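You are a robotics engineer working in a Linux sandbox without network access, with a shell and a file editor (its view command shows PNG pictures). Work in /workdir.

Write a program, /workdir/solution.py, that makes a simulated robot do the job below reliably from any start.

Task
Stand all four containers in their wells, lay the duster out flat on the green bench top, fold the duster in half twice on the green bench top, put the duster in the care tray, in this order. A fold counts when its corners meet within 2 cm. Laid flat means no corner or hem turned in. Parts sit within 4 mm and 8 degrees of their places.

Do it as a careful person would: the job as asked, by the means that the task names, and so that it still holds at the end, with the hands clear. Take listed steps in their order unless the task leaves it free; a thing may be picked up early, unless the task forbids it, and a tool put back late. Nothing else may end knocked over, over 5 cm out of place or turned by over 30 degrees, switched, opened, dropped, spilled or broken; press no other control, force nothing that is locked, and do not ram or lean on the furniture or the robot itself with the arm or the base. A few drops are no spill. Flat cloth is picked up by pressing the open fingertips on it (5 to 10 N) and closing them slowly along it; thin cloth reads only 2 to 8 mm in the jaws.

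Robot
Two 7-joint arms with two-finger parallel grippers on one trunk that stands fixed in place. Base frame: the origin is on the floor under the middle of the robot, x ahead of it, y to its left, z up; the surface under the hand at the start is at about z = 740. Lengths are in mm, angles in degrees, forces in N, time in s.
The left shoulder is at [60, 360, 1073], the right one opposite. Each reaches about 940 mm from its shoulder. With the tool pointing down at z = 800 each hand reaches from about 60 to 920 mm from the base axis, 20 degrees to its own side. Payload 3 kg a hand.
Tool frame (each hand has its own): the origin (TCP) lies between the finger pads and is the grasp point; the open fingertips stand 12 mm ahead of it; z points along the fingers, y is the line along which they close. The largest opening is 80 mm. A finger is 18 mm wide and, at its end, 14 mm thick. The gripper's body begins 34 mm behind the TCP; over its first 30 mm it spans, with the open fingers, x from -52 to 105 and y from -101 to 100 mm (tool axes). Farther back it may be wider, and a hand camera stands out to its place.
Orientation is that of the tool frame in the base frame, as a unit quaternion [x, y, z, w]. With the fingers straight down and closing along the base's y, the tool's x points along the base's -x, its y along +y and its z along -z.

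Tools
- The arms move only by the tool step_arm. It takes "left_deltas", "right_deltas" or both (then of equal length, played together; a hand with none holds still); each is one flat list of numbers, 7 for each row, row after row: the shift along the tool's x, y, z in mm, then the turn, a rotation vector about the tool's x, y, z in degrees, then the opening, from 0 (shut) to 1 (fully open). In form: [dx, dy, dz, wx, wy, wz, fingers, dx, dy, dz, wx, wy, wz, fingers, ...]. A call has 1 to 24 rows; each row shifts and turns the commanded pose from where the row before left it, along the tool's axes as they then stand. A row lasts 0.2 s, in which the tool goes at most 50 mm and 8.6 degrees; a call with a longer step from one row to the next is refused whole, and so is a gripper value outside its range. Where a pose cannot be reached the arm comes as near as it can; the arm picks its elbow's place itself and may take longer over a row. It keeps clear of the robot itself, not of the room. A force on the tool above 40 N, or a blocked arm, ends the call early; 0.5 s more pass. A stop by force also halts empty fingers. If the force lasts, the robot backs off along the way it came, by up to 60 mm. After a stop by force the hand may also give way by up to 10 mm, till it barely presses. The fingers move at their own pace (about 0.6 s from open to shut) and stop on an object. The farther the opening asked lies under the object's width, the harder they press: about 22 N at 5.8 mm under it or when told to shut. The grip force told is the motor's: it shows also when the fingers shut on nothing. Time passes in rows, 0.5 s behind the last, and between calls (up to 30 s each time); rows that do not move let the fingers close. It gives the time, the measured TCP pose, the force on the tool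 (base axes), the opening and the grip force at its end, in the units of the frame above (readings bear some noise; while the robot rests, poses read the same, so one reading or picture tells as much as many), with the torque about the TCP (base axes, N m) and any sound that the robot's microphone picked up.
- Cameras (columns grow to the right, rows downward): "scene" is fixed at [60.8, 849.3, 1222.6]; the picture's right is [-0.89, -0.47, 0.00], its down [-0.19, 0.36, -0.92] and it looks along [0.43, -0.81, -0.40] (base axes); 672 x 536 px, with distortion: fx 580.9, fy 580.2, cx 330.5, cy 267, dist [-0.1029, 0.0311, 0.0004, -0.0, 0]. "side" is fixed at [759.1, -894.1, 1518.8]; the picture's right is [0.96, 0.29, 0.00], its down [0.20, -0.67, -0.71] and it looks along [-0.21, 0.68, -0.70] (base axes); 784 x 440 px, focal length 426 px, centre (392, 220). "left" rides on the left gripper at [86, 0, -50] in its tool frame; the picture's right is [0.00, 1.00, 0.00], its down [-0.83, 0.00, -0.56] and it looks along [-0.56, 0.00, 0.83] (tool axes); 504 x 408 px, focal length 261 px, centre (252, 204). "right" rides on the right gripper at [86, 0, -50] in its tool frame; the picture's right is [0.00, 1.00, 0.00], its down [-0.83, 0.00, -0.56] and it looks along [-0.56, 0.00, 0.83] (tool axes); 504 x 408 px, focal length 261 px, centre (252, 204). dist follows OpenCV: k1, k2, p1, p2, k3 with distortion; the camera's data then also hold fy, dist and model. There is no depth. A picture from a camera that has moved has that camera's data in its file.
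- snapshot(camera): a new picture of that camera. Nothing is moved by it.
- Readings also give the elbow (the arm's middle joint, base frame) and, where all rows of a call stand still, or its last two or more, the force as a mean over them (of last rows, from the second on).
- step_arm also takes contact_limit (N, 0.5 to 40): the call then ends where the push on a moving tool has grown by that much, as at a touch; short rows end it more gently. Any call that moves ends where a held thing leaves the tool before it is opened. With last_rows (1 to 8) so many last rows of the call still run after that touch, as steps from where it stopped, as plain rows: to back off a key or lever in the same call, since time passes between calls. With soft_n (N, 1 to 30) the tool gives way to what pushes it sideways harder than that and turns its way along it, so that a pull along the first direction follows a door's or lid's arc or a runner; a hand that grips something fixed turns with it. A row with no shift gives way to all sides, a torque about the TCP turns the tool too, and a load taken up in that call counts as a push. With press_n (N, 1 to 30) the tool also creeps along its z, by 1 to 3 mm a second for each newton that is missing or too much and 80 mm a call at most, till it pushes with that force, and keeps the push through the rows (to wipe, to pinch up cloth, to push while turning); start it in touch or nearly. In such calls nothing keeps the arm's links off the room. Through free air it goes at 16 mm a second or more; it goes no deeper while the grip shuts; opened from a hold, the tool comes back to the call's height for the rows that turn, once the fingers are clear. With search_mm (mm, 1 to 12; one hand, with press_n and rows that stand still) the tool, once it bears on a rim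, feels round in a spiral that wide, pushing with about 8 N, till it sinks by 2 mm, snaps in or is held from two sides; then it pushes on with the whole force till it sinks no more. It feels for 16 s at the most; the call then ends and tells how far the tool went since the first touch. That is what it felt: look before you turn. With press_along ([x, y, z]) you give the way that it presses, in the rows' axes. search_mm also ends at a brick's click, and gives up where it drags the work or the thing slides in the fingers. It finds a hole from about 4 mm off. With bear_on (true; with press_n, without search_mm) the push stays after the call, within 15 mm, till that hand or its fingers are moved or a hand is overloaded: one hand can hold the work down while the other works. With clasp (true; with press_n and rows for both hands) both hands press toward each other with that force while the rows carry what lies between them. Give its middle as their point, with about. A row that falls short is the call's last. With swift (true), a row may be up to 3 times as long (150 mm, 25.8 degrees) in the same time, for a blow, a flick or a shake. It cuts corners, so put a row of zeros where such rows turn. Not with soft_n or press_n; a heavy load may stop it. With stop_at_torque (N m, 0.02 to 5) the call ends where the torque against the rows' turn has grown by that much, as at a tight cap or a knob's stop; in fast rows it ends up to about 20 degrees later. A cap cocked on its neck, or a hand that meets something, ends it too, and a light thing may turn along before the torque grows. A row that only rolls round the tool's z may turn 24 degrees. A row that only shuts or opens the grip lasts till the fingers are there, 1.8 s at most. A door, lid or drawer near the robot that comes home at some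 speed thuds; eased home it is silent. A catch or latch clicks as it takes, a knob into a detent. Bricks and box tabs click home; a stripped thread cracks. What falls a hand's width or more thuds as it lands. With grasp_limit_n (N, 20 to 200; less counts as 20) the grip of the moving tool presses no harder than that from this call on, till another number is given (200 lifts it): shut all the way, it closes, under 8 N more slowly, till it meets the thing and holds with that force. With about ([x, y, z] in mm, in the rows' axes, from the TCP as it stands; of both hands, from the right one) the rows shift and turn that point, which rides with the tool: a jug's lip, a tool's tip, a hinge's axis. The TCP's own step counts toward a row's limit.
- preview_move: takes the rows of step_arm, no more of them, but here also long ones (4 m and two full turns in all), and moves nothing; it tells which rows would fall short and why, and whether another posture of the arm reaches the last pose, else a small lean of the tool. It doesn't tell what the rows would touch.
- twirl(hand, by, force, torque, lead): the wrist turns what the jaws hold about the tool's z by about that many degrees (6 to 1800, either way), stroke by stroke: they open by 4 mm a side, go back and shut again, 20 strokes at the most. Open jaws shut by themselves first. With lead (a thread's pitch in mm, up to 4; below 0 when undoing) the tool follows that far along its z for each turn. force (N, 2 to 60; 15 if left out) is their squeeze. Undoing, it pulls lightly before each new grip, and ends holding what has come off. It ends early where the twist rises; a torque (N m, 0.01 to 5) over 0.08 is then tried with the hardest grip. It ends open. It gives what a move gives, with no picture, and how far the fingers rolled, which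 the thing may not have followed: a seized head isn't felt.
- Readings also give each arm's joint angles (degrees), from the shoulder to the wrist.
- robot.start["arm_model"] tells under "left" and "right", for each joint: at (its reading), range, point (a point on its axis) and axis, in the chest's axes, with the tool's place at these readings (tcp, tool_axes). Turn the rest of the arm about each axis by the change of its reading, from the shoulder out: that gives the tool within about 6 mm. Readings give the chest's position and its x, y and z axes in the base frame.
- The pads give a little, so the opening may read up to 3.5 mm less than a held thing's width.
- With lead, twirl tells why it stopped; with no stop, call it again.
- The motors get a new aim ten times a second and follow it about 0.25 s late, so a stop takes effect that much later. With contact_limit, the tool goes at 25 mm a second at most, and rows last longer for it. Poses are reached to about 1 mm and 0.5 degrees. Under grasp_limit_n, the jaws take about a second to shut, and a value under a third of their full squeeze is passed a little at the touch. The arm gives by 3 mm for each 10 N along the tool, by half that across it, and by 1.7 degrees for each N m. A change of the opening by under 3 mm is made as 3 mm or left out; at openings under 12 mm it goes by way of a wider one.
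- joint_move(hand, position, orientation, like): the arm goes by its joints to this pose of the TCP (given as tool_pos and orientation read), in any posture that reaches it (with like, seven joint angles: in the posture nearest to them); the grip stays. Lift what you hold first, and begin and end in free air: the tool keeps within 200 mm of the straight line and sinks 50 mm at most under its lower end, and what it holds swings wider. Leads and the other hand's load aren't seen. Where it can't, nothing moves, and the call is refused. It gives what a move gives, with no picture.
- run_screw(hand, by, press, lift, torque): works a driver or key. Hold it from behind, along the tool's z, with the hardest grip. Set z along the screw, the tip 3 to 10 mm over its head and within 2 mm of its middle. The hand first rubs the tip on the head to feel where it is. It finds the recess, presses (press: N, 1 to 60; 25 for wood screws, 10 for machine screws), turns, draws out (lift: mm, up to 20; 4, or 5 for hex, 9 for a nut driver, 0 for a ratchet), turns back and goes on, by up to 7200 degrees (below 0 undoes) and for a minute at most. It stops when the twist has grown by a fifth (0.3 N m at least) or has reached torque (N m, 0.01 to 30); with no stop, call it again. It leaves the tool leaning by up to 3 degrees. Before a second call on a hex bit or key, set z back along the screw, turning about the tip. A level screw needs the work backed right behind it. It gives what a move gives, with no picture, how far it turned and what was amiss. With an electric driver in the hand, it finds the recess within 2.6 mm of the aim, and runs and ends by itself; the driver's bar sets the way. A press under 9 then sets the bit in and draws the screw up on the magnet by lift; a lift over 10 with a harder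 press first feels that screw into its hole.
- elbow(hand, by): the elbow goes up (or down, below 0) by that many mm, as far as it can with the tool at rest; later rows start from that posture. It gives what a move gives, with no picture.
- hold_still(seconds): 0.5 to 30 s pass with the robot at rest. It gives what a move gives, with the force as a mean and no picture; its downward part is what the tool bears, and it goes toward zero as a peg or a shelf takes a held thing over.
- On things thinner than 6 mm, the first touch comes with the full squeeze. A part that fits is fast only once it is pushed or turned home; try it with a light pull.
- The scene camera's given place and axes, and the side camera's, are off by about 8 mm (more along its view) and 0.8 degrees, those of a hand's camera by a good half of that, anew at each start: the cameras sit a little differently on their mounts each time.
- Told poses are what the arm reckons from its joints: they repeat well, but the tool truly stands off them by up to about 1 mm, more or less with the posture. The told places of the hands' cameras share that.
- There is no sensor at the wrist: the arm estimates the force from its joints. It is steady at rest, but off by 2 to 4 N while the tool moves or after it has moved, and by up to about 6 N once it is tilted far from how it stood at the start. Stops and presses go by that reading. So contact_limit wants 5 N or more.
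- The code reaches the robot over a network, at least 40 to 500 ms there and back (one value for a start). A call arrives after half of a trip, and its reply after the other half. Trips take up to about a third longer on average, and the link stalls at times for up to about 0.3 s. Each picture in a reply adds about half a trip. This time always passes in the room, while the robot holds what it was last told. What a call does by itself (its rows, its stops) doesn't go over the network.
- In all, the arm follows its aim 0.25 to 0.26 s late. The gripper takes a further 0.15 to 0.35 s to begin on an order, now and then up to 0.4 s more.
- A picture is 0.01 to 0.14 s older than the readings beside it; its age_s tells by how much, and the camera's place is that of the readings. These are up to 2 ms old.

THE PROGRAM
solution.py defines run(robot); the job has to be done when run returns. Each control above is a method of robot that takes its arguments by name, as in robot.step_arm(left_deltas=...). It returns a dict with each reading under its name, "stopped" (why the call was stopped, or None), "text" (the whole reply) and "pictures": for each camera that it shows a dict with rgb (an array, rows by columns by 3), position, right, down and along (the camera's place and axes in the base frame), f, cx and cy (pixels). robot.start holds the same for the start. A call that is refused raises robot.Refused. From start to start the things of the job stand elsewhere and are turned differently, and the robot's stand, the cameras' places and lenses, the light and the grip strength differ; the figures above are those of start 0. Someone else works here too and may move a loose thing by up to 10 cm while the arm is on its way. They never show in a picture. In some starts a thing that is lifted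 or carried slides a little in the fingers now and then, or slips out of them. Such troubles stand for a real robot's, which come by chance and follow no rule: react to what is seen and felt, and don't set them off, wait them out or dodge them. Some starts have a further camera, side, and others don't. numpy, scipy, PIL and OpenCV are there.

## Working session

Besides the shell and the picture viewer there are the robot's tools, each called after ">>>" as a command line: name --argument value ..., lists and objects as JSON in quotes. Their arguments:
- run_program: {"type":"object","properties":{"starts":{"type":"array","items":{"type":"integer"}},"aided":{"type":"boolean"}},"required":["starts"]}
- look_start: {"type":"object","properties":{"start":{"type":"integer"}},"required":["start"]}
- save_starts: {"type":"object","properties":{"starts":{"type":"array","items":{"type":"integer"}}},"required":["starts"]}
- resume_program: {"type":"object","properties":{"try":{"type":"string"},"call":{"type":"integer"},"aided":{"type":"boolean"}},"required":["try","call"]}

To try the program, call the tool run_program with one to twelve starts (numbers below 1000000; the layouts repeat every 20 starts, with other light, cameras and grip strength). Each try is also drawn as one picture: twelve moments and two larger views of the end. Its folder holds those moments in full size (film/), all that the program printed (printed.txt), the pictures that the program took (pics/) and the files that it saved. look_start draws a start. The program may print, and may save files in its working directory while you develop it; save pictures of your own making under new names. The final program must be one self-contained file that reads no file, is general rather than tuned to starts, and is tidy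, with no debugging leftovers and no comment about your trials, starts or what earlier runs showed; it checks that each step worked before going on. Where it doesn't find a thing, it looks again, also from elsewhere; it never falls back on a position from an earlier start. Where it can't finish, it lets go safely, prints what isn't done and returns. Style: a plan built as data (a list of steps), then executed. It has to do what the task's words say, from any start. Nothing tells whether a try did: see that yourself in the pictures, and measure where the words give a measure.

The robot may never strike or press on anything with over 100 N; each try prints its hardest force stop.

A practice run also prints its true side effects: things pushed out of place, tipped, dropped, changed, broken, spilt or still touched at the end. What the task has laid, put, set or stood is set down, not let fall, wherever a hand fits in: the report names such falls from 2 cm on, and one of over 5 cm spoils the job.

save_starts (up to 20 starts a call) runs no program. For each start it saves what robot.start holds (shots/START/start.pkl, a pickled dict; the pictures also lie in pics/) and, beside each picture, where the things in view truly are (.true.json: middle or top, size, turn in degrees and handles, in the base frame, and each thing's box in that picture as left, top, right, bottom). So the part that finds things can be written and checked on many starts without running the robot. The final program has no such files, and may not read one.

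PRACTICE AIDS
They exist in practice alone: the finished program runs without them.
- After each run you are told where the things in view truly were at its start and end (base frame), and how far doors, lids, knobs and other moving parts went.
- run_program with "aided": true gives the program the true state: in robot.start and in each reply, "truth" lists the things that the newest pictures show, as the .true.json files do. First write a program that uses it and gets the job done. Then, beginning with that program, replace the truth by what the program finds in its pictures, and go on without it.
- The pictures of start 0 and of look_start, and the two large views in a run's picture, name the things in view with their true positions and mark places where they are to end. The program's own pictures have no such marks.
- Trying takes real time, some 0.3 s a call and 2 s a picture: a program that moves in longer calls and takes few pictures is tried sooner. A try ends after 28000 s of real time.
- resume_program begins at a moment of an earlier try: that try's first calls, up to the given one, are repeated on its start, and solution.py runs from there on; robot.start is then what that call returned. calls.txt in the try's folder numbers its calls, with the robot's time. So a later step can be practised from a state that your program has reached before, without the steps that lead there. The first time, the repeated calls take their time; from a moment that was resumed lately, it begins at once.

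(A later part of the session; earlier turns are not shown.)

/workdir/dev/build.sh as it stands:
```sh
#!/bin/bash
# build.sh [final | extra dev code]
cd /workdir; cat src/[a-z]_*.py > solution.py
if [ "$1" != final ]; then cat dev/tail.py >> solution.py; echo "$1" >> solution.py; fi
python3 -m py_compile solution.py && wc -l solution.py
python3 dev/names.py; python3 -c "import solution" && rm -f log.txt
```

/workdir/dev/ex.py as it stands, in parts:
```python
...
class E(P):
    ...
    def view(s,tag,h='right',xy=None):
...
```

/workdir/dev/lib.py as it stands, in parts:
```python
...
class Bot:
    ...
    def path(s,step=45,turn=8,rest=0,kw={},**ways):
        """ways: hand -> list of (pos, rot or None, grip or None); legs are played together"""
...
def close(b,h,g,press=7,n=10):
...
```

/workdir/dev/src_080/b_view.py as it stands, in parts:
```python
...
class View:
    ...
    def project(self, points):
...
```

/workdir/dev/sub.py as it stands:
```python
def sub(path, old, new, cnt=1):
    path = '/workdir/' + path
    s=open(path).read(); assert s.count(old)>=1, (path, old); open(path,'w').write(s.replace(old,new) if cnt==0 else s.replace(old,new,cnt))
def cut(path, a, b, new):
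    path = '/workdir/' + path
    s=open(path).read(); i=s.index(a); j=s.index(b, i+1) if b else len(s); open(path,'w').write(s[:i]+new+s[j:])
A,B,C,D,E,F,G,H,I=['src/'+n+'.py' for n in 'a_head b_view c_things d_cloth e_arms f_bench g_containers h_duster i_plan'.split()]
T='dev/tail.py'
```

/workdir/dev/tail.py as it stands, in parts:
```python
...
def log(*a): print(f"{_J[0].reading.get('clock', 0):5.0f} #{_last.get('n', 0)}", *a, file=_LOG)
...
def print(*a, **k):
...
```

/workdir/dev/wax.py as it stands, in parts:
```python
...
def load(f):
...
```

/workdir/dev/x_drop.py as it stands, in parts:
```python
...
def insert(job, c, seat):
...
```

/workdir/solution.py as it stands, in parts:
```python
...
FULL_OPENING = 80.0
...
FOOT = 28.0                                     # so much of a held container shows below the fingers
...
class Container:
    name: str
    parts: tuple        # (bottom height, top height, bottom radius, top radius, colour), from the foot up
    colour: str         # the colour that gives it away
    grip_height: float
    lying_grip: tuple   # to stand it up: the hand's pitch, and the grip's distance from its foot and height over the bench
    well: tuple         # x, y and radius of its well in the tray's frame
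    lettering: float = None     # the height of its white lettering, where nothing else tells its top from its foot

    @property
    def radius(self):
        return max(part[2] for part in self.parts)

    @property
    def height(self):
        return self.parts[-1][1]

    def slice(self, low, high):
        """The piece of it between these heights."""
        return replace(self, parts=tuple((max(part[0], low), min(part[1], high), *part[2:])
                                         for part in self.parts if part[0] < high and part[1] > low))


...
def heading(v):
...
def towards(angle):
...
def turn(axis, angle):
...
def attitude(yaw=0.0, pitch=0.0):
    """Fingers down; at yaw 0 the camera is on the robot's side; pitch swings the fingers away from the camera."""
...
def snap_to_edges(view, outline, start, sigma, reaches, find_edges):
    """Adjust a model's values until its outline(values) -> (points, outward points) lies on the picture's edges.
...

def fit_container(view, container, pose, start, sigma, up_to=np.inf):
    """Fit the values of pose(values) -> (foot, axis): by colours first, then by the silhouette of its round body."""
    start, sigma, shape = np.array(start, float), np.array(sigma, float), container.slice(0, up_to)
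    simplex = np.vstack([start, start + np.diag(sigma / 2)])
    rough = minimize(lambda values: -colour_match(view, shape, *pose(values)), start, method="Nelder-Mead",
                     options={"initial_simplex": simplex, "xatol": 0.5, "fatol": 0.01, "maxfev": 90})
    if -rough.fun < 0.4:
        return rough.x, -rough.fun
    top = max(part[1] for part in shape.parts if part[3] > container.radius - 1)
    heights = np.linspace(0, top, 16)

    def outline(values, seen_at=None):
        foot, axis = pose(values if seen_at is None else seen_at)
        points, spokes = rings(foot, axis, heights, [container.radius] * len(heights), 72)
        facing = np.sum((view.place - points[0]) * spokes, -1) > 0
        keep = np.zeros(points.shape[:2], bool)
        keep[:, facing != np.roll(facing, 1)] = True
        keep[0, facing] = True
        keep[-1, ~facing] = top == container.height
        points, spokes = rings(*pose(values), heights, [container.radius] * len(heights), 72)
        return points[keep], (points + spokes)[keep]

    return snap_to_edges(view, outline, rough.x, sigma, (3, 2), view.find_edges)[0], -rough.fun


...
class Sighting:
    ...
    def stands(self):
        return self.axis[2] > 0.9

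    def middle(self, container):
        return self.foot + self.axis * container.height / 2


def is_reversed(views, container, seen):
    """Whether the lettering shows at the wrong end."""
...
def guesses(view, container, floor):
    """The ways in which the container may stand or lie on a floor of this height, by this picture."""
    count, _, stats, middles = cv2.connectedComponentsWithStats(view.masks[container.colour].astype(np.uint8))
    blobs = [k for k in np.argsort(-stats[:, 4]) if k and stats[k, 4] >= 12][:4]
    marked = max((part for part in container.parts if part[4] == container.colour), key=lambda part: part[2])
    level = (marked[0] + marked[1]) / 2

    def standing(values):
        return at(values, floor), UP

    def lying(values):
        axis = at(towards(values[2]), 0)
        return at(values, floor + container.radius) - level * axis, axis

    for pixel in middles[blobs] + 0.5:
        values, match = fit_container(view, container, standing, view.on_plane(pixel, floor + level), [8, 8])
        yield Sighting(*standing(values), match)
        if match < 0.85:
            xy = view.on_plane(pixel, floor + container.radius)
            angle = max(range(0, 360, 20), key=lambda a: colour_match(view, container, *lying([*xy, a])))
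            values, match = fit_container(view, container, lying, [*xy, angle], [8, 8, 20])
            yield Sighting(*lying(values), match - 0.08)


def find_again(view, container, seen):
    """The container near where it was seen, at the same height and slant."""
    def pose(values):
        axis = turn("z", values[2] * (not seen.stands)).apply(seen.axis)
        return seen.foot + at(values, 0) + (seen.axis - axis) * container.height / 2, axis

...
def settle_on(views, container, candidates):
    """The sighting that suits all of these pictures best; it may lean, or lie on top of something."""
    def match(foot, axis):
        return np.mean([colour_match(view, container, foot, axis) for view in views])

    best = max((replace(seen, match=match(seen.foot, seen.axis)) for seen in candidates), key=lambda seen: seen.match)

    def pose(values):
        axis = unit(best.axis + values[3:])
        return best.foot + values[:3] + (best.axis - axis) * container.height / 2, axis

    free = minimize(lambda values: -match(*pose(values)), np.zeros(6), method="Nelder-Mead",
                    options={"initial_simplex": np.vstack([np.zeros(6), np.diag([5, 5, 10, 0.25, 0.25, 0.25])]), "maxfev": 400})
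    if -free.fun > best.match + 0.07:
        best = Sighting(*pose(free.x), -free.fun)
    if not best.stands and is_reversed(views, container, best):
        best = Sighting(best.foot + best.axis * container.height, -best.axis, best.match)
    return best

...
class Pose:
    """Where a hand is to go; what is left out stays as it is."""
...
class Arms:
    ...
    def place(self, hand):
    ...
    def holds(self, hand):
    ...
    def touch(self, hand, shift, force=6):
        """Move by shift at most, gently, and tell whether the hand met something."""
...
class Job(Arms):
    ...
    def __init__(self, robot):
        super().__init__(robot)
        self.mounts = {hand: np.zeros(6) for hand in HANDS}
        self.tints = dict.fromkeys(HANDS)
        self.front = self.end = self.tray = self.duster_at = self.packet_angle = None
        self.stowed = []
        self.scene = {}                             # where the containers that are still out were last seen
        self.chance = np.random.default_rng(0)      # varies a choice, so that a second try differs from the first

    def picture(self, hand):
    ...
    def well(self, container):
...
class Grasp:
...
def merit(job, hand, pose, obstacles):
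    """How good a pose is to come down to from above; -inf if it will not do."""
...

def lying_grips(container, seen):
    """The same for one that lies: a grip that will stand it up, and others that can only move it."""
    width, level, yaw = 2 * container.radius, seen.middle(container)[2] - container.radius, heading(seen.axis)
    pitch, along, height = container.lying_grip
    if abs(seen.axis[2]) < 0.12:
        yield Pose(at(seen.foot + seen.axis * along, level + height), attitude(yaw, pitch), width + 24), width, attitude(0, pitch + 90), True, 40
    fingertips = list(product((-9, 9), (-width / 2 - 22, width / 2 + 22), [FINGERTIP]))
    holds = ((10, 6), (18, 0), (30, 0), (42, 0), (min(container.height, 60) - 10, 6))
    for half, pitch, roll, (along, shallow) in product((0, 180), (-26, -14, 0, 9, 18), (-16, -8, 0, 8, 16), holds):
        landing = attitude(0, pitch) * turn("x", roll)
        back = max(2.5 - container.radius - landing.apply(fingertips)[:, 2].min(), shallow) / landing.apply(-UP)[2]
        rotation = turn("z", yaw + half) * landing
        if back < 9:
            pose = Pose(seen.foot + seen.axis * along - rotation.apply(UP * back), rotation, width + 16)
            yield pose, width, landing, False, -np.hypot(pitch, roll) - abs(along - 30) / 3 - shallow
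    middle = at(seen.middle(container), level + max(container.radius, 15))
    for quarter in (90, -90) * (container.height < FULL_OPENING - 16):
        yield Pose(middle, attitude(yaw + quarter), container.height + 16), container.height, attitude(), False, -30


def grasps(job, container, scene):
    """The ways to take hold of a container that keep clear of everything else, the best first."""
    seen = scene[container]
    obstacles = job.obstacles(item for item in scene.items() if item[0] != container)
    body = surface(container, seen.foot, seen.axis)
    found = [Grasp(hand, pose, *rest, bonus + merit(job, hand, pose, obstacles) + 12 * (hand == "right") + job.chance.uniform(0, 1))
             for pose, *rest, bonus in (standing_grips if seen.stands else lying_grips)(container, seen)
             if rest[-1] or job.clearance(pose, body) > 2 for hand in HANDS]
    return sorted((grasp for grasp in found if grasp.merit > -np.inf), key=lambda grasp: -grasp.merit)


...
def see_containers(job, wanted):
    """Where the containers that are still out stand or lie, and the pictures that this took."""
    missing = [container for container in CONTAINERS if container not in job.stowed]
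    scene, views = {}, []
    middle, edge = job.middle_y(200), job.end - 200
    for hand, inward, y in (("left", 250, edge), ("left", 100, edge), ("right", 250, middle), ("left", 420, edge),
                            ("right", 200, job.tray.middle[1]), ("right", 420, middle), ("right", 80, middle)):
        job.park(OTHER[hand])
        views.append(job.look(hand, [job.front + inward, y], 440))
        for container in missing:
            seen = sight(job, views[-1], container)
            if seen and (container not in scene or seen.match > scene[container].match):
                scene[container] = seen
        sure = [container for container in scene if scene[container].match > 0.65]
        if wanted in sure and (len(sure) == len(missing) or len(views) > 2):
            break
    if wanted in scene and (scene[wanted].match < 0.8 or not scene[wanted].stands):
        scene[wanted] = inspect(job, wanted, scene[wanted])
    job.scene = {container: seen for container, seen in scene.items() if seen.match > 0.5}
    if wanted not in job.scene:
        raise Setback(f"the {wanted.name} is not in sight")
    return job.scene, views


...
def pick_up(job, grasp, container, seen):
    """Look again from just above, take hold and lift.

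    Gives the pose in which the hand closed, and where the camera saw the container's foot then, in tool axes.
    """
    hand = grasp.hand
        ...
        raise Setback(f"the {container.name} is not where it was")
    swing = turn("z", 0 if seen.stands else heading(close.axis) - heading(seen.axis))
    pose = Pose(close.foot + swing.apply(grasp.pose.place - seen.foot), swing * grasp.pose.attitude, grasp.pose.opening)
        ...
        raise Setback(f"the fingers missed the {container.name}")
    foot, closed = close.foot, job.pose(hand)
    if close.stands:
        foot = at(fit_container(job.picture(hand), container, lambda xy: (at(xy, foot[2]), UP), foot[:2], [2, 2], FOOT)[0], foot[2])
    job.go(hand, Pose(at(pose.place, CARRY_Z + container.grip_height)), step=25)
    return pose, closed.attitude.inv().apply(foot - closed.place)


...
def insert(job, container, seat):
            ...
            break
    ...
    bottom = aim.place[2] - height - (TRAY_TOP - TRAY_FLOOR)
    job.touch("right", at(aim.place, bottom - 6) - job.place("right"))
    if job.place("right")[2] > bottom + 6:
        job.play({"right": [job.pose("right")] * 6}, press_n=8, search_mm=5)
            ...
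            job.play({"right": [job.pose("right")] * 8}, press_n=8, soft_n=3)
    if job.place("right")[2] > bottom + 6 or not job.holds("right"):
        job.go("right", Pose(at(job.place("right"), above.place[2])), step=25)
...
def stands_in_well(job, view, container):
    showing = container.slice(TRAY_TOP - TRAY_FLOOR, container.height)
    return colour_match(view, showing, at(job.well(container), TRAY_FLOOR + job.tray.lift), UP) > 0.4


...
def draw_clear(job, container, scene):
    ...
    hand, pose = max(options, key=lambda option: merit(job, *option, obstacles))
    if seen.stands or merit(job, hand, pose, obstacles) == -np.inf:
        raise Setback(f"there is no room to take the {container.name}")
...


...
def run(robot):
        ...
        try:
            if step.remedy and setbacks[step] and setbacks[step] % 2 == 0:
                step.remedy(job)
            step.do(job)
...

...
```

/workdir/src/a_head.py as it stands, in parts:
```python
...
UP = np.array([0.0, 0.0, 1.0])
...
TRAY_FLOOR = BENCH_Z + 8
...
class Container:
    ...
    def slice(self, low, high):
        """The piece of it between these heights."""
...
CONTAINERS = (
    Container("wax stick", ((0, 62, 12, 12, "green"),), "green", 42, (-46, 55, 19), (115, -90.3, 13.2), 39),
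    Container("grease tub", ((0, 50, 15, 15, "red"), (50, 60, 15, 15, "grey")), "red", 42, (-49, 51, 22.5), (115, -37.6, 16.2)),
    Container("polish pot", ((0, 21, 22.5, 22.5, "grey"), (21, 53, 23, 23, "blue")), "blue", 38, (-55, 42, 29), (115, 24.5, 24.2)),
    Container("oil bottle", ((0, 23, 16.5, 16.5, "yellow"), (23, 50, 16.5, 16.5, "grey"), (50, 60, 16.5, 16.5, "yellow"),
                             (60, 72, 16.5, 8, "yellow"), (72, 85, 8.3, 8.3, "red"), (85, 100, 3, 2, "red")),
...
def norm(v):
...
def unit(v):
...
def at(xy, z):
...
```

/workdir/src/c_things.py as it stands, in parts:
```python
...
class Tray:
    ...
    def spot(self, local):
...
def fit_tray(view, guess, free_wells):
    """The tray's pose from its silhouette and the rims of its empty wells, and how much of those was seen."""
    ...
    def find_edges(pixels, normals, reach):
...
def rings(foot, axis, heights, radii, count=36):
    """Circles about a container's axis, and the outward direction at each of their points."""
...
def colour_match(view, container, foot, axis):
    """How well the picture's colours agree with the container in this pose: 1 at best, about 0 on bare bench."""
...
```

View /workdir/dev/v.png

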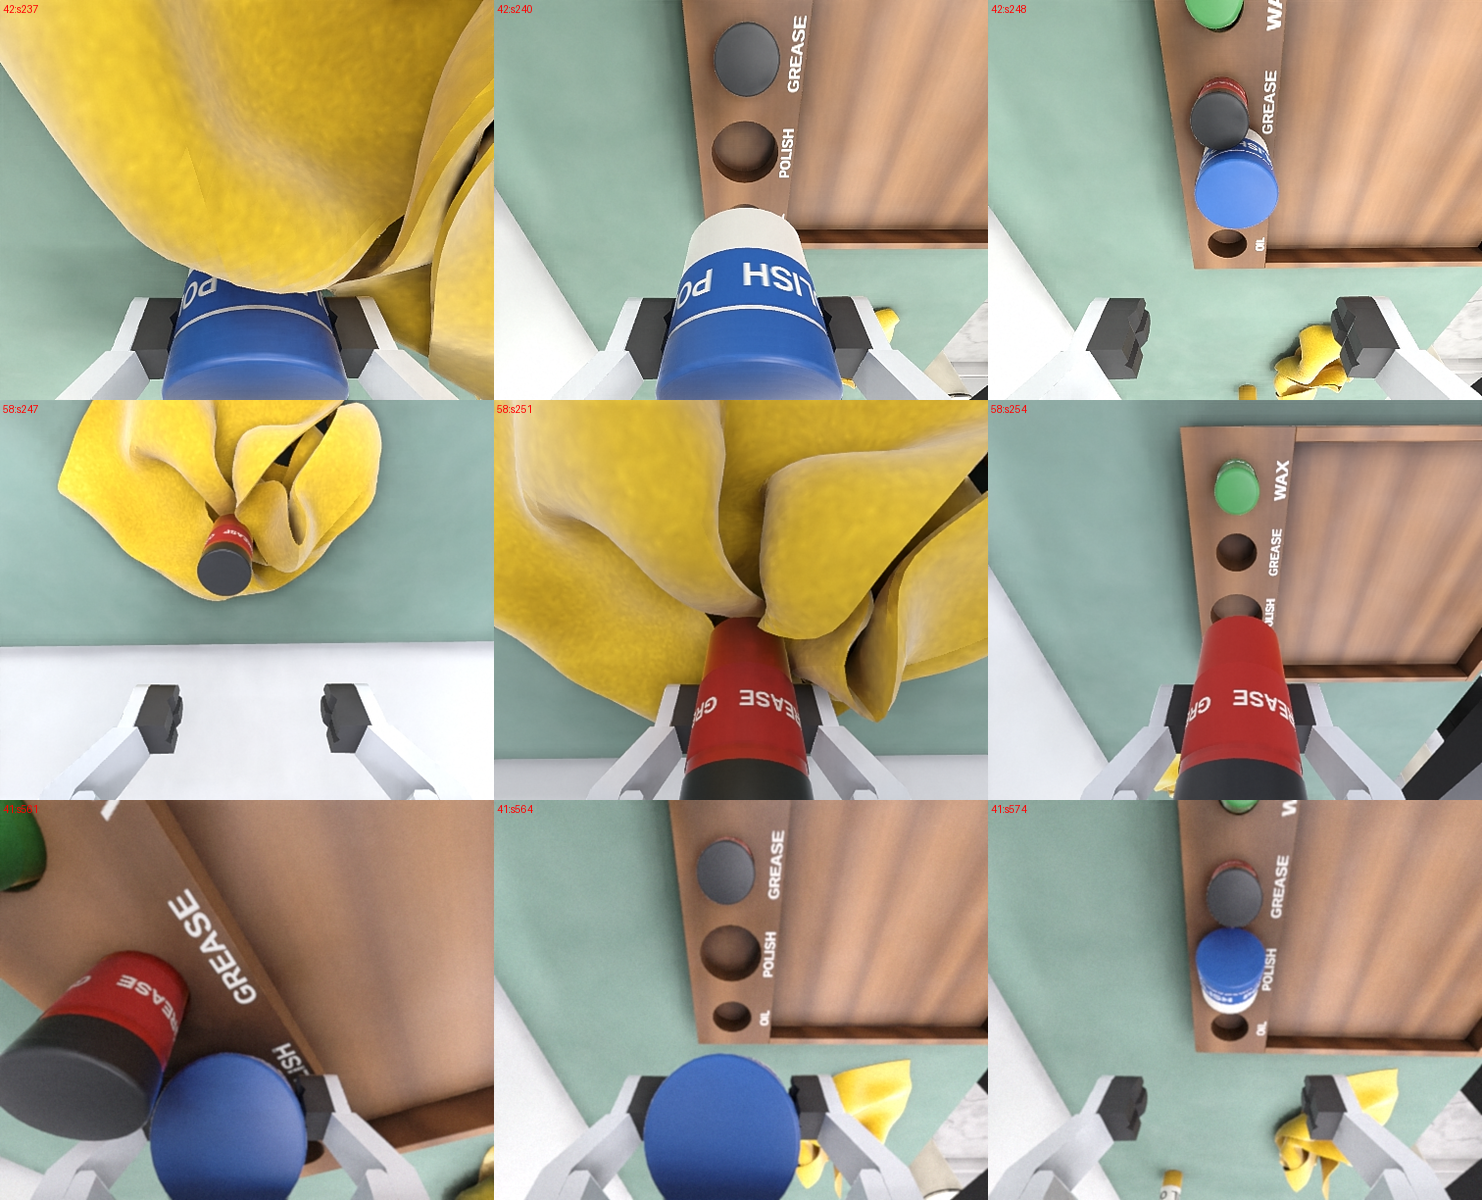

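```bash
cd /workdir; sed -n '/^def withdraw/,$p' src/h_duster.py; awk '/DROP polish/{f=1} f' runs/084_start46/log.txt | grep "polish" | cut -c1-170 | head -14; echo; grep -h -B1 -A0 "in well" runs/08[034]*/log.txt | grep touch | awk '{print $4}' | sort | uniq -c; grep -h "held seat" runs/08[034]*/log.txt | sed 's/.*seat \[\([^]]*\)\].*/\1/' | uniq | awk '{printf "%d,%d ", $1, $2}' | tr ' ' '\n' | sort | uniq -c | sort -k1 -n -r | head -40 | tr '\n' ' '
```

```text
def withdraw(job):
    view = job.see_tray()
    astray = [container.name for container in CONTAINERS if not stands_in_well(job, view, container)]
    for hand in HANDS:
        job.park(hand)
    if astray:
        raise Setback("not seen in the wells: " + ", ".join(astray))
  570 #313 DROP polish pot rim [ 484.8 -214.3]
  570 #313 == setback in 'stand the polish pot in its well': dropped on purpose
  577 #317   sight polish pot none [478.0, -147.0, 769.0]
  579 #319   sight polish pot none [478.0, -147.0, 769.0]
  585 #322   sight polish pot none [478.0, -147.0, 769.0]
  592 #325   sight polish pot none [478.0, -147.0, 769.0]
  598 #328   sight polish pot none [478.0, -147.0, 769.0]
  601 #330   sight polish pot none [478.0, -147.0, 769.0]
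  603 #332   sight polish pot none [478.0, -147.0, 769.0]
  603 #332 == setback in 'stand the polish pot in its well': the polish pot is not in sight
  636 #346   sight polish pot none [548.0, -108.0, 769.0]
  639 #348   sight polish pot none [548.0, -108.0, 769.0]
  645 #351   sight polish pot none [548.0, -108.0, 769.0]
  652 #354   sight polish pot none [548.0, -108.0, 769.0]

      1 False
     94 True
     39 0,0      35 -1,0      12 -2,0       5 -1,1       4 0,1       3 -3,0       1 -40,-11       1 -3,1       1 -26,-9       1 -15,6       1 -1,-1 
```

```bash
cd /workdir; cat > dev/well.py <<'EOF'
exec(open('/workdir/dev/wax.py').read().split('def unwrap')[0])
import ast
rows=[]
for f in sorted(glob.glob('/workdir/runs/08[034]_*/log.txt')):
    d=f[:-8]; L=open(f).read().split('\n'); seen=set()
    for i,l in enumerate(L):
        m=re.search(r'#(\d+)\s+in well (\w+ \w+) (\w+) (\[.*?\]|None) (\S+) tray (\[.*?\])',l)
        if not m or m[2] in seen: continue
        seen.add(m[2]); c=next(c for c in CONTAINERS if c.name==m[2])
        h=next(x for x in reversed(L[:i]) if 'held seat' in x); well=np.array(re.search(r'well \[(.*?)\]',h)[1].split(),float); lift=float(re.search(r'lift (\S+)',h)[1])
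        v,tr=load(f'{d}/s{int(m[1]):03d}')
        show=c.slice(20,c.height); foot=at(well,TRAY_FLOOR+lift)
        m0=colour_match(v,show,foot,UP)
        top=c.slice(c.height-1,c.height)
        r=minimize(lambda x:-colour_match(v,show,foot+at(x,0),UP),[0,0],method='Nelder-Mead',options={'initial_simplex':[[0,0],[3,0],[0,3]],'xatol':.5,'fatol':.01})
        hh=max(p[1] for p in c.parts if p[3]>c.radius-1)
        pts,sp=rings(foot+at(r.x,0),UP,[hh],[c.radius],48); far=np.sum((v.place-pts[0])*sp,-1)<0
        px=v.project(pts[0][far]); nn=unit(v.project((pts[0]+sp)[far])-px); fo,st=v.find_edges(px,nn,3)
        T=np.array(ast.literal_eval(m[4])) 
        rows.append((c.name,d[-11:],m0,-r.fun,norm(r.x),np.mean(st>3),T[2]-748-c.height/2,m[5]))
for c in CONTAINERS:
    R=[r for r in rows if r[0]==c.name]; good=[r for r in R if abs(r[6])<2]
    A=np.array([r[2:6] for r in good]); print(c.name,len(good),'min',A.min(0).round(2),'p10',np.percentile(A,10,0).round(2),'max',A.max(0).round(2))
    for r in R:
        if abs(r[6])>=2: print('   BAD',r[1],np.round(r[2:7],2),r[7])
EOF
python3 dev/well.py
```

```text
wax stick 29 min [0.75 0.82 0.   0.96] p10 [0.82 0.83 0.   0.96] max [0.89 0.89 2.48 1.  ]
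grease tub 27 min [0.52 0.8  0.   0.96] p10 [0.79 0.82 0.5  1.  ] max [0.83 0.85 8.04 1.  ]
polish pot 22 min [0.8  0.92 0.   0.96] p10 [0.89 0.93 0.5  0.96] max [0.95 0.97 5.08 1.  ]
   BAD 084_start41 [ 0.64  0.89 12.59  1.    6.5 ] 56
   BAD 084_start42 [ 0.73  0.88 10.72  0.5  19.5 ] 0
oil bottle 22 min [0.69 0.71 0.   0.78] p10 [0.7  0.72 0.39 0.79] max [0.78 0.8  1.76 0.93]
```

```bash
cd /workdir; awk '/DROP polish/{f=1} f' runs/084_start46/log.txt | grep -v "sight oil\|none\|joint_move" | cut -c1-170 | sed -n 3,40p; python3 dev/pick.py 3 400 084:46:s319,s325,s330 ; ls runs/084_start46/s6[0-9]*.png | tr '\n' ' '
```

```text
  603 #332 == setback in 'stand the polish pot in its well': the polish pot is not in sight
  611 #336 cloth 3 uncover whole 1 area 0.25 L [142.5 188.4] W [173.  151.2] ang 17.4 stray 33.5 blunt 22.0 hems 0 near [181.3 127.2] T (534,-30,1) (572,53,1) (477,24,42)
  614 #337 pinch {'left': ([560.0, -15.0], 0)}
  626 #341   pinched [8.4]
  665 #361 == setback in 'stand the polish pot in its well': the polish pot is not in sight
  702 #380 == setback in 'stand the polish pot in its well': the polish pot is not in sight
  712 #384 cloth 4 uncover whole 0 area 0.21 L [224.7 186.4] W [103.3 109.1] ang 20.7 stray 29.3 blunt 33.8 hems 0 near [255.5 242.1] T (648,7,1) (689,50,1) (542,-35,20) 
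  714 #386 cloth 5 uncover whole 1 area 0.21 L [203.6 196.6] W [105.9 102. ] ang 25.0 stray 30.2 blunt 21.4 hems 0 near [274.2 228.2] T (648,7,1) (689,50,1) (542,-35,20) 
  717 #387 pinch {'left': ([608.0, -58.0], 40)}
  733 #391   pinched [5.2]
  746 #396   sight polish pot [ 549.8 -126.8  763. ] LYING 99 0.42 T [548.0, -109.0, 766.0] 180
  748 #398   sight polish pot [ 553. -121.  763.] LYING 114 0.42 T [548.0, -109.0, 766.0] 180
  777 #416   inspect polish pot mid [ 548.3 -106.4  766.2] axis [0.03, 0.16, -0.99] m 0.94 T [548.0, -109.0, 766.0] tilt 180
  777 #416 pick polish pot right [ 548.  -107.7  774.6] yaw 80 lean 0 False merit 27
  780 #418   again polish pot mid [ 547.7 -109.2  766.2] m 0.93 was 0.94 T [548.0, -109.0, 766.0] tilt 180
  785 #420   touch False [ 548.5 -111.4  774.6] [-0.4, -0.1, 1.0]
  789 #422   picked w 45.5
  795 #425   touch True [459.4  59.3 774.7] [0.1, -0.3, 0.6]
  800 #429   set down [458.4  59.1 774.9] yaw 30
  832 #447 == setback in 'stand the polish pot in its well': the polish pot is not in sight
  865 #466 == setback in 'stand the polish pot in its well': the polish pot is not in sight
  874 #470 cloth 6 uncover whole 1 area 0.22 L [ 80.5 153.8] W [198.3 193.9] ang -29.4 stray 25.5 blunt 20.1 hems 0 near [310.3 381.2] T (654,25,1) (708,55,1) (621,-56,34
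  878 #471 pinch {'left': ([698.0, -9.0], 0)}
  890 #475   pinched [4.2]
  925 #496 == setback in 'stand the polish pot in its well': the polish pot is not in sight
  961 #516 == setback in 'stand the polish pot in its well': the polish pot is not in sight
  970 #520 cloth 7 uncover whole 1 area 0.24 L [262.8 177.4] W [122.2 119.2] ang 39.6 stray 24.9 blunt 23.5 hems 0 near [362.2 310.2] T (632,-13,23) (753,48,1) (642,-52,2
  973 #521 pinch {'left': ([683.0, -25.0], -40)}
  990 #525   pinched [5.2]
 1027 #546 == setback in 'stand the polish pot in its well': the polish pot is not in sight
 1062 #565 == setback in 'stand the polish pot in its well': the polish pot is not in sight
 1074 #570 cloth 8 uncover whole 1 area 0.22 L [200.3 133.4] W [154.7 132. ] ang 23.5 stray 22.3 blunt 22.0 hems 0 near [373.7 369. ] T (716,26,18) (750,57,1) (679,34,45)
 1077 #571 pinch {'left': ([710.0, -17.0], 0)}
 1089 #575   pinched [5.2]
 1123 #595 == setback in 'stand the polish pot in its well': the polish pot is not in sight
 1159 #615 == setback in 'stand the polish pot in its well': the polish pot is not in sight
 1168 #619 cloth 9 uncover whole 1 area 0.23 L [212.9 137.7] W [158.9 122.6] ang 26.8 stray 22.3 blunt 21.2 hems 0 near [373.2 346.2] T (696,40,1) (749,48,1) (668,45,25) 
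 1172 #620 pinch {'left': ([700.0, 24.0], 0)}
runs/084_start46/s601.png runs/084_start46/s605.png runs/084_start46/s608.png runs/084_start46/s611.png runs/084_start46/s613.png runs/084_start46/s615.png runs/084_start46/s619.png runs/084_start46/s629.png runs/084_start46/s631.png runs/084_start46/s634.png runs/084_start46/s637.png runs/084_start46/s640.png runs/084_start46/s642.png runs/084_start46/s644.png runs/084_start46/s649.png runs/084_start46/s651.png runs/084_start46/s654.png runs/084_start46/s657.png runs/084_start46/s660.png runs/084_start46/s662.png runs/084_start46/s664.png 
```

View /workdir/dev/v.png

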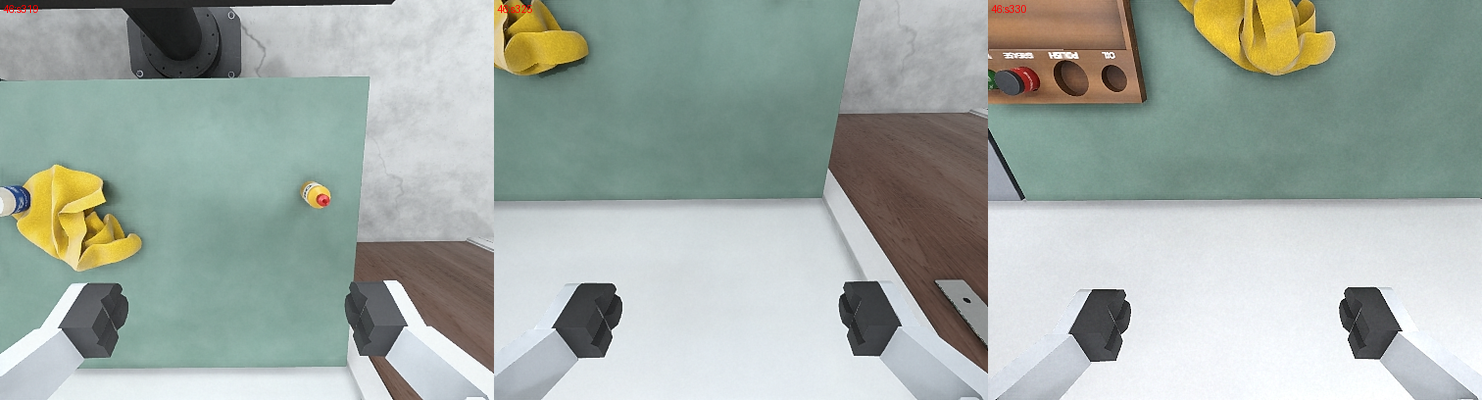

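```bash
cd /workdir; cat > /tmp/e.py <<'EOF'
import sys; sys.path.insert(0,'/workdir/dev')
from sub import *
cut(C, "def fit_container(", "    top = max(part[1]", '''def fit_colours(view, container, pose, start, sigma):
    """Fit the values of pose(values) -> (foot, axis) by the container's colours; gives them and the match."""
    start = np.array(start, float)
    fit = minimize(lambda values: -colour_match(view, container, *pose(values)), start, method="Nelder-Mead",
                   options={"initial_simplex": np.vstack([start, start + np.diag(sigma) / 2]), "xatol": 0.5, "fatol": 0.01, "maxfev": 90})
    return fit.x, -fit.fun


def fit_container(view, container, pose, start, sigma, up_to=np.inf):
    """The same, refined by the silhouette of its round body."""
    shape = container.slice(0, up_to)
    rough, match = fit_colours(view, shape, pose, start, sigma)
    if match < 0.4:
        return rough, match
''')
sub(C, "return snap_to_edges(view, outline, rough.x, sigma, (3, 2), view.find_edges)[0], -rough.fun", "return snap_to_edges(view, outline, rough, np.array(sigma, float), (3, 2), view.find_edges)[0], match")
sub(C, '''        return self.axis[2] > 0.9

''', '''        return self.axis[2] > 0.9

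    @property
    def lies(self):
        return abs(self.axis[2]) <= 0.9

''')
sub(C, '''    def lying(values):
        axis = at(towards(values[2]), 0)''', '''    def upended(values):
        return at(values, floor + container.height), -UP

    def lying(values):
        axis = at(towards(values[2]), 0)''')
sub(C, '''            yield Sighting(*lying(values), match - 0.08)
''', '''            yield Sighting(*lying(values), match - 0.08)
            if container.can_stand_on_top:
                values, match = fit_container(view, container, upended, xy, [12, 12])
                yield Sighting(*upended(values), match - 0.08)
''')
sub(C, 'values[2] * (not seen.stands)', 'values[2] * seen.lies')
sub(C, 'if not best.stands and is_reversed', 'if best.lies and is_reversed')
sub(A, '''    def slice(self''', '''    @property
    def can_stand_on_top(self):
        return self.parts[-1][3] > self.height / 4.5

    def slice(self''')
sub(G, '''def lying_grips(container, seen):
    """The same for one that lies: a grip that will stand it up, and others that can only move it."""''', '''def upended_grips(container, seen):
    """The same for one that stands on its top; they lay it on its side."""
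    width, (pitch, along, _) = 2 * container.radius, container.lying_grip
    for yaw in range(0, 360, 15):
        pose = Pose(seen.foot + seen.axis * (container.height - along), attitude(yaw, pitch + 90), width + 24)
        yield pose, width, attitude(0, pitch), False, 0


def lying_grips(container, seen):
    """The same for one that lies: a grip that will stand it up, and others that can only move it."""''')
sub(G, '''    for quarter in (90, -90) * (container.height < FULL_OPENING - 16):
        yield Pose(middle, attitude(yaw + quarter), container.height + 16), container.height, attitude(), False, -30
''', '''    for quarter, pitch in product((90, -90) * (container.height < FULL_OPENING - 16), (0, 12, 22)):
        pose = Pose(middle + UP * pitch / 8, attitude(yaw + quarter, pitch), container.height + 16)
        yield pose, container.height, attitude(0, pitch), False, -30 - pitch
''')
sub(G, '''    found = [Grasp(hand, pose, *rest, bonus + merit(job, hand, pose, obstacles) + 12 * (hand == "right") + job.chance.uniform(0, 1))
             for pose, *rest, bonus in (standing_grips if seen.stands else lying_grips)(container, seen)
''', '''    grips = standing_grips if seen.stands else lying_grips if seen.lies else upended_grips
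    found = [Grasp(hand, pose, *rest, bonus + merit(job, hand, pose, obstacles) + 12 * (hand == "right") + job.chance.uniform(0, 1))
             for pose, *rest, bonus in grips(container, seen)
''')
sub(G, "if wanted in scene and (scene[wanted].match < 0.8 or not scene[wanted].stands):", "if wanted in scene and (job.retrying or scene[wanted].match < 0.8 or not scene[wanted].stands):")
sub(G, 'turn("z", 0 if seen.stands else heading(close.axis) - heading(seen.axis))', 'turn("z", heading(close.axis) - heading(seen.axis) if seen.lies else 0)')
sub(G, '''    foot, closed = close.foot, job.pose(hand)
    if close.stands:
        foot = at(fit_container(job.picture(hand), container, lambda xy: (at(xy, foot[2]), UP), foot[:2], [2, 2], FOOT)[0], foot[2])
''', '''    foot, closed = close.foot, job.pose(hand)
    if close.stands:
        xy, _ = fit_container(job.picture(hand), container, lambda xy: (at(xy, foot[2]), UP), foot[:2], [2, 2], FOOT)
        foot = at(xy if norm(xy - closed.place[:2]) < 5 else closed.place, foot[2])
''')
sub(G, '''    job.touch("right", at(aim.place, bottom - 6) - job.place("right"))
''', '''    met = job.touch("right", at(aim.place, bottom - 6) - job.place("right"))
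''')
sub(G, '''    if job.place("right")[2] > bottom + 6 or not job.holds("right"):''', '''    if not met or job.place("right")[2] > bottom + 6 or not job.holds("right"):''')
sub(G, '''    return colour_match(view, showing, at(job.well(container), TRAY_FLOOR + job.tray.lift), UP) > 0.4
''', '''    xy, match = fit_colours(view, showing, lambda xy: (at(xy, TRAY_FLOOR + job.tray.lift), UP), job.well(container), [6, 6])
    return match > 0.55 and norm(xy - job.well(container)) < 8
''')
sub(G, "    if seen.stands or merit(job, hand, pose, obstacles) == -np.inf:", "    if not seen.lies or merit(job, hand, pose, obstacles) == -np.inf:")
sub(F, '''        self.chance = np''', '''        self.retrying = False                       # whether the step in hand has had a setback
        self.chance = np''')
sub(I, '''        try:
            if step.remedy and setbacks[step] and setbacks[step] % 2 == 0:''', '''        job.retrying = setbacks[step] > 0
        try:
            if step.remedy and job.retrying and setbacks[step] % 2 == 0:''')
EOF
python3 /tmp/e.py; dev/build.sh "$(cat dev/x_drop.py)"; grep -h "left the tool" runs/0[678]*/log.txt | grep STOP | wc -l; python3 -c "
import solution as s
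print([(c.name,c.can_stand_on_top) for c in s.CONTAINERS])"; rm -f log.txt
```

```text
2078 solution.py
unused ['load_state', 'st']
79
[('wax stick', False), ('grease tub', True), ('polish pot', True), ('oil bottle', False)]
```

```bash
cd /workdir; cat > /tmp/w2.py <<'EOF'
exec(open('/workdir/dev/wax.py').read().split('def unwrap')[0])
for d in sorted(glob.glob('/workdir/runs/08[034]_*')):
    if 'done: check' not in open(d+'/log.txt').read(): continue
    st=[]
    with open(d+'/state.pkl','rb') as f:
        try:
            while 1: st.append(pickle.load(f))
        except EOFError: pass
    v,tr=load(sorted(glob.glob(d+'/s[0-9]*.png'))[-1][:-4])
    tray,share=fit_tray(v,Tray(*st[-1][2]),[])
    out=[]
    for c in CONTAINERS:
        w=tray.spot(c.well[:2]); xy,m=fit_colours(v,c.slice(20,c.height),lambda xy:(at(xy,TRAY_FLOOR+tray.lift),UP),w,[6,6]); out.append(f'{m:.2f}/{norm(xy-w):.1f}')
    print(d[-11:],f'{share:.2f}',*out)
EOF
python3 /tmp/w2.py
```

```text
080_start22 0.91 0.79/2.0 0.77/0.7 0.96/2.7 0.70/1.5
080_start24 0.91 0.80/3.2 0.79/1.5 0.96/3.8 0.72/1.4
080_start25 0.90 0.74/2.6 0.75/1.4 0.95/2.4 0.75/0.8
080_start28 0.91 0.80/2.7 0.78/1.0 0.96/3.2 0.68/1.3
080_start31 0.90 0.81/2.0 0.80/0.9 0.96/1.9 0.68/1.7
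080_start33 0.90 0.77/3.0 0.78/0.6 0.95/1.9 0.72/1.2
080_start35 0.91 0.77/1.6 0.78/1.0 0.95/1.9 0.73/1.0
080_start36 0.91 0.79/3.0 0.78/1.7 0.95/2.6 0.76/1.3
080_start37 0.94 0.72/1.8 0.74/0.5 0.95/2.9 0.64/1.6
080_start38 0.82 0.76/2.5 0.78/1.2 0.96/2.3 0.72/1.7
080_start39 0.89 0.76/0.0 0.74/0.0 0.95/2.6 0.66/1.2
083_start43 0.90 0.81/2.0 0.79/1.2 0.95/2.5 0.67/1.9
083_start45 0.89 0.76/1.6 0.76/0.4 0.94/3.2 0.73/0.9
083_start47 0.92 0.79/1.1 0.77/1.0 0.95/2.4 0.72/2.0
083_start49 0.93 0.76/2.4 0.76/0.6 0.95/2.8 0.72/1.0
083_start51 0.90 0.75/1.9 0.75/0.7 0.95/3.2 0.69/1.8
084_start41 0.87 0.74/0.0 0.76/0.3 0.86/10.9 0.70/0.6
084_start44 0.90 0.79/0.0 0.77/0.6 0.96/3.7 0.74/1.4
084_start55 0.88 0.82/2.2 0.79/1.6 0.97/2.5 0.78/1.9
084_start56 0.91 0.77/1.5 0.76/0.6 0.95/2.1 0.73/1.3
084_start57 0.92 0.80/0.8 0.77/1.1 0.95/2.1 0.68/1.7
084_start58 0.91 0.81/2.1 0.79/0.7 0.96/1.8 0.75/2.9
```

```bash
cd /workdir; sed -i 's/norm(xy - job.well(container)) < 8/norm(xy - job.well(container)) < 7/' src/g_containers.py; dev/build.sh "LIMIT=2600; MAXSB=25"
```

```text
2065 solution.py
unused ['load_state', 'st']
```

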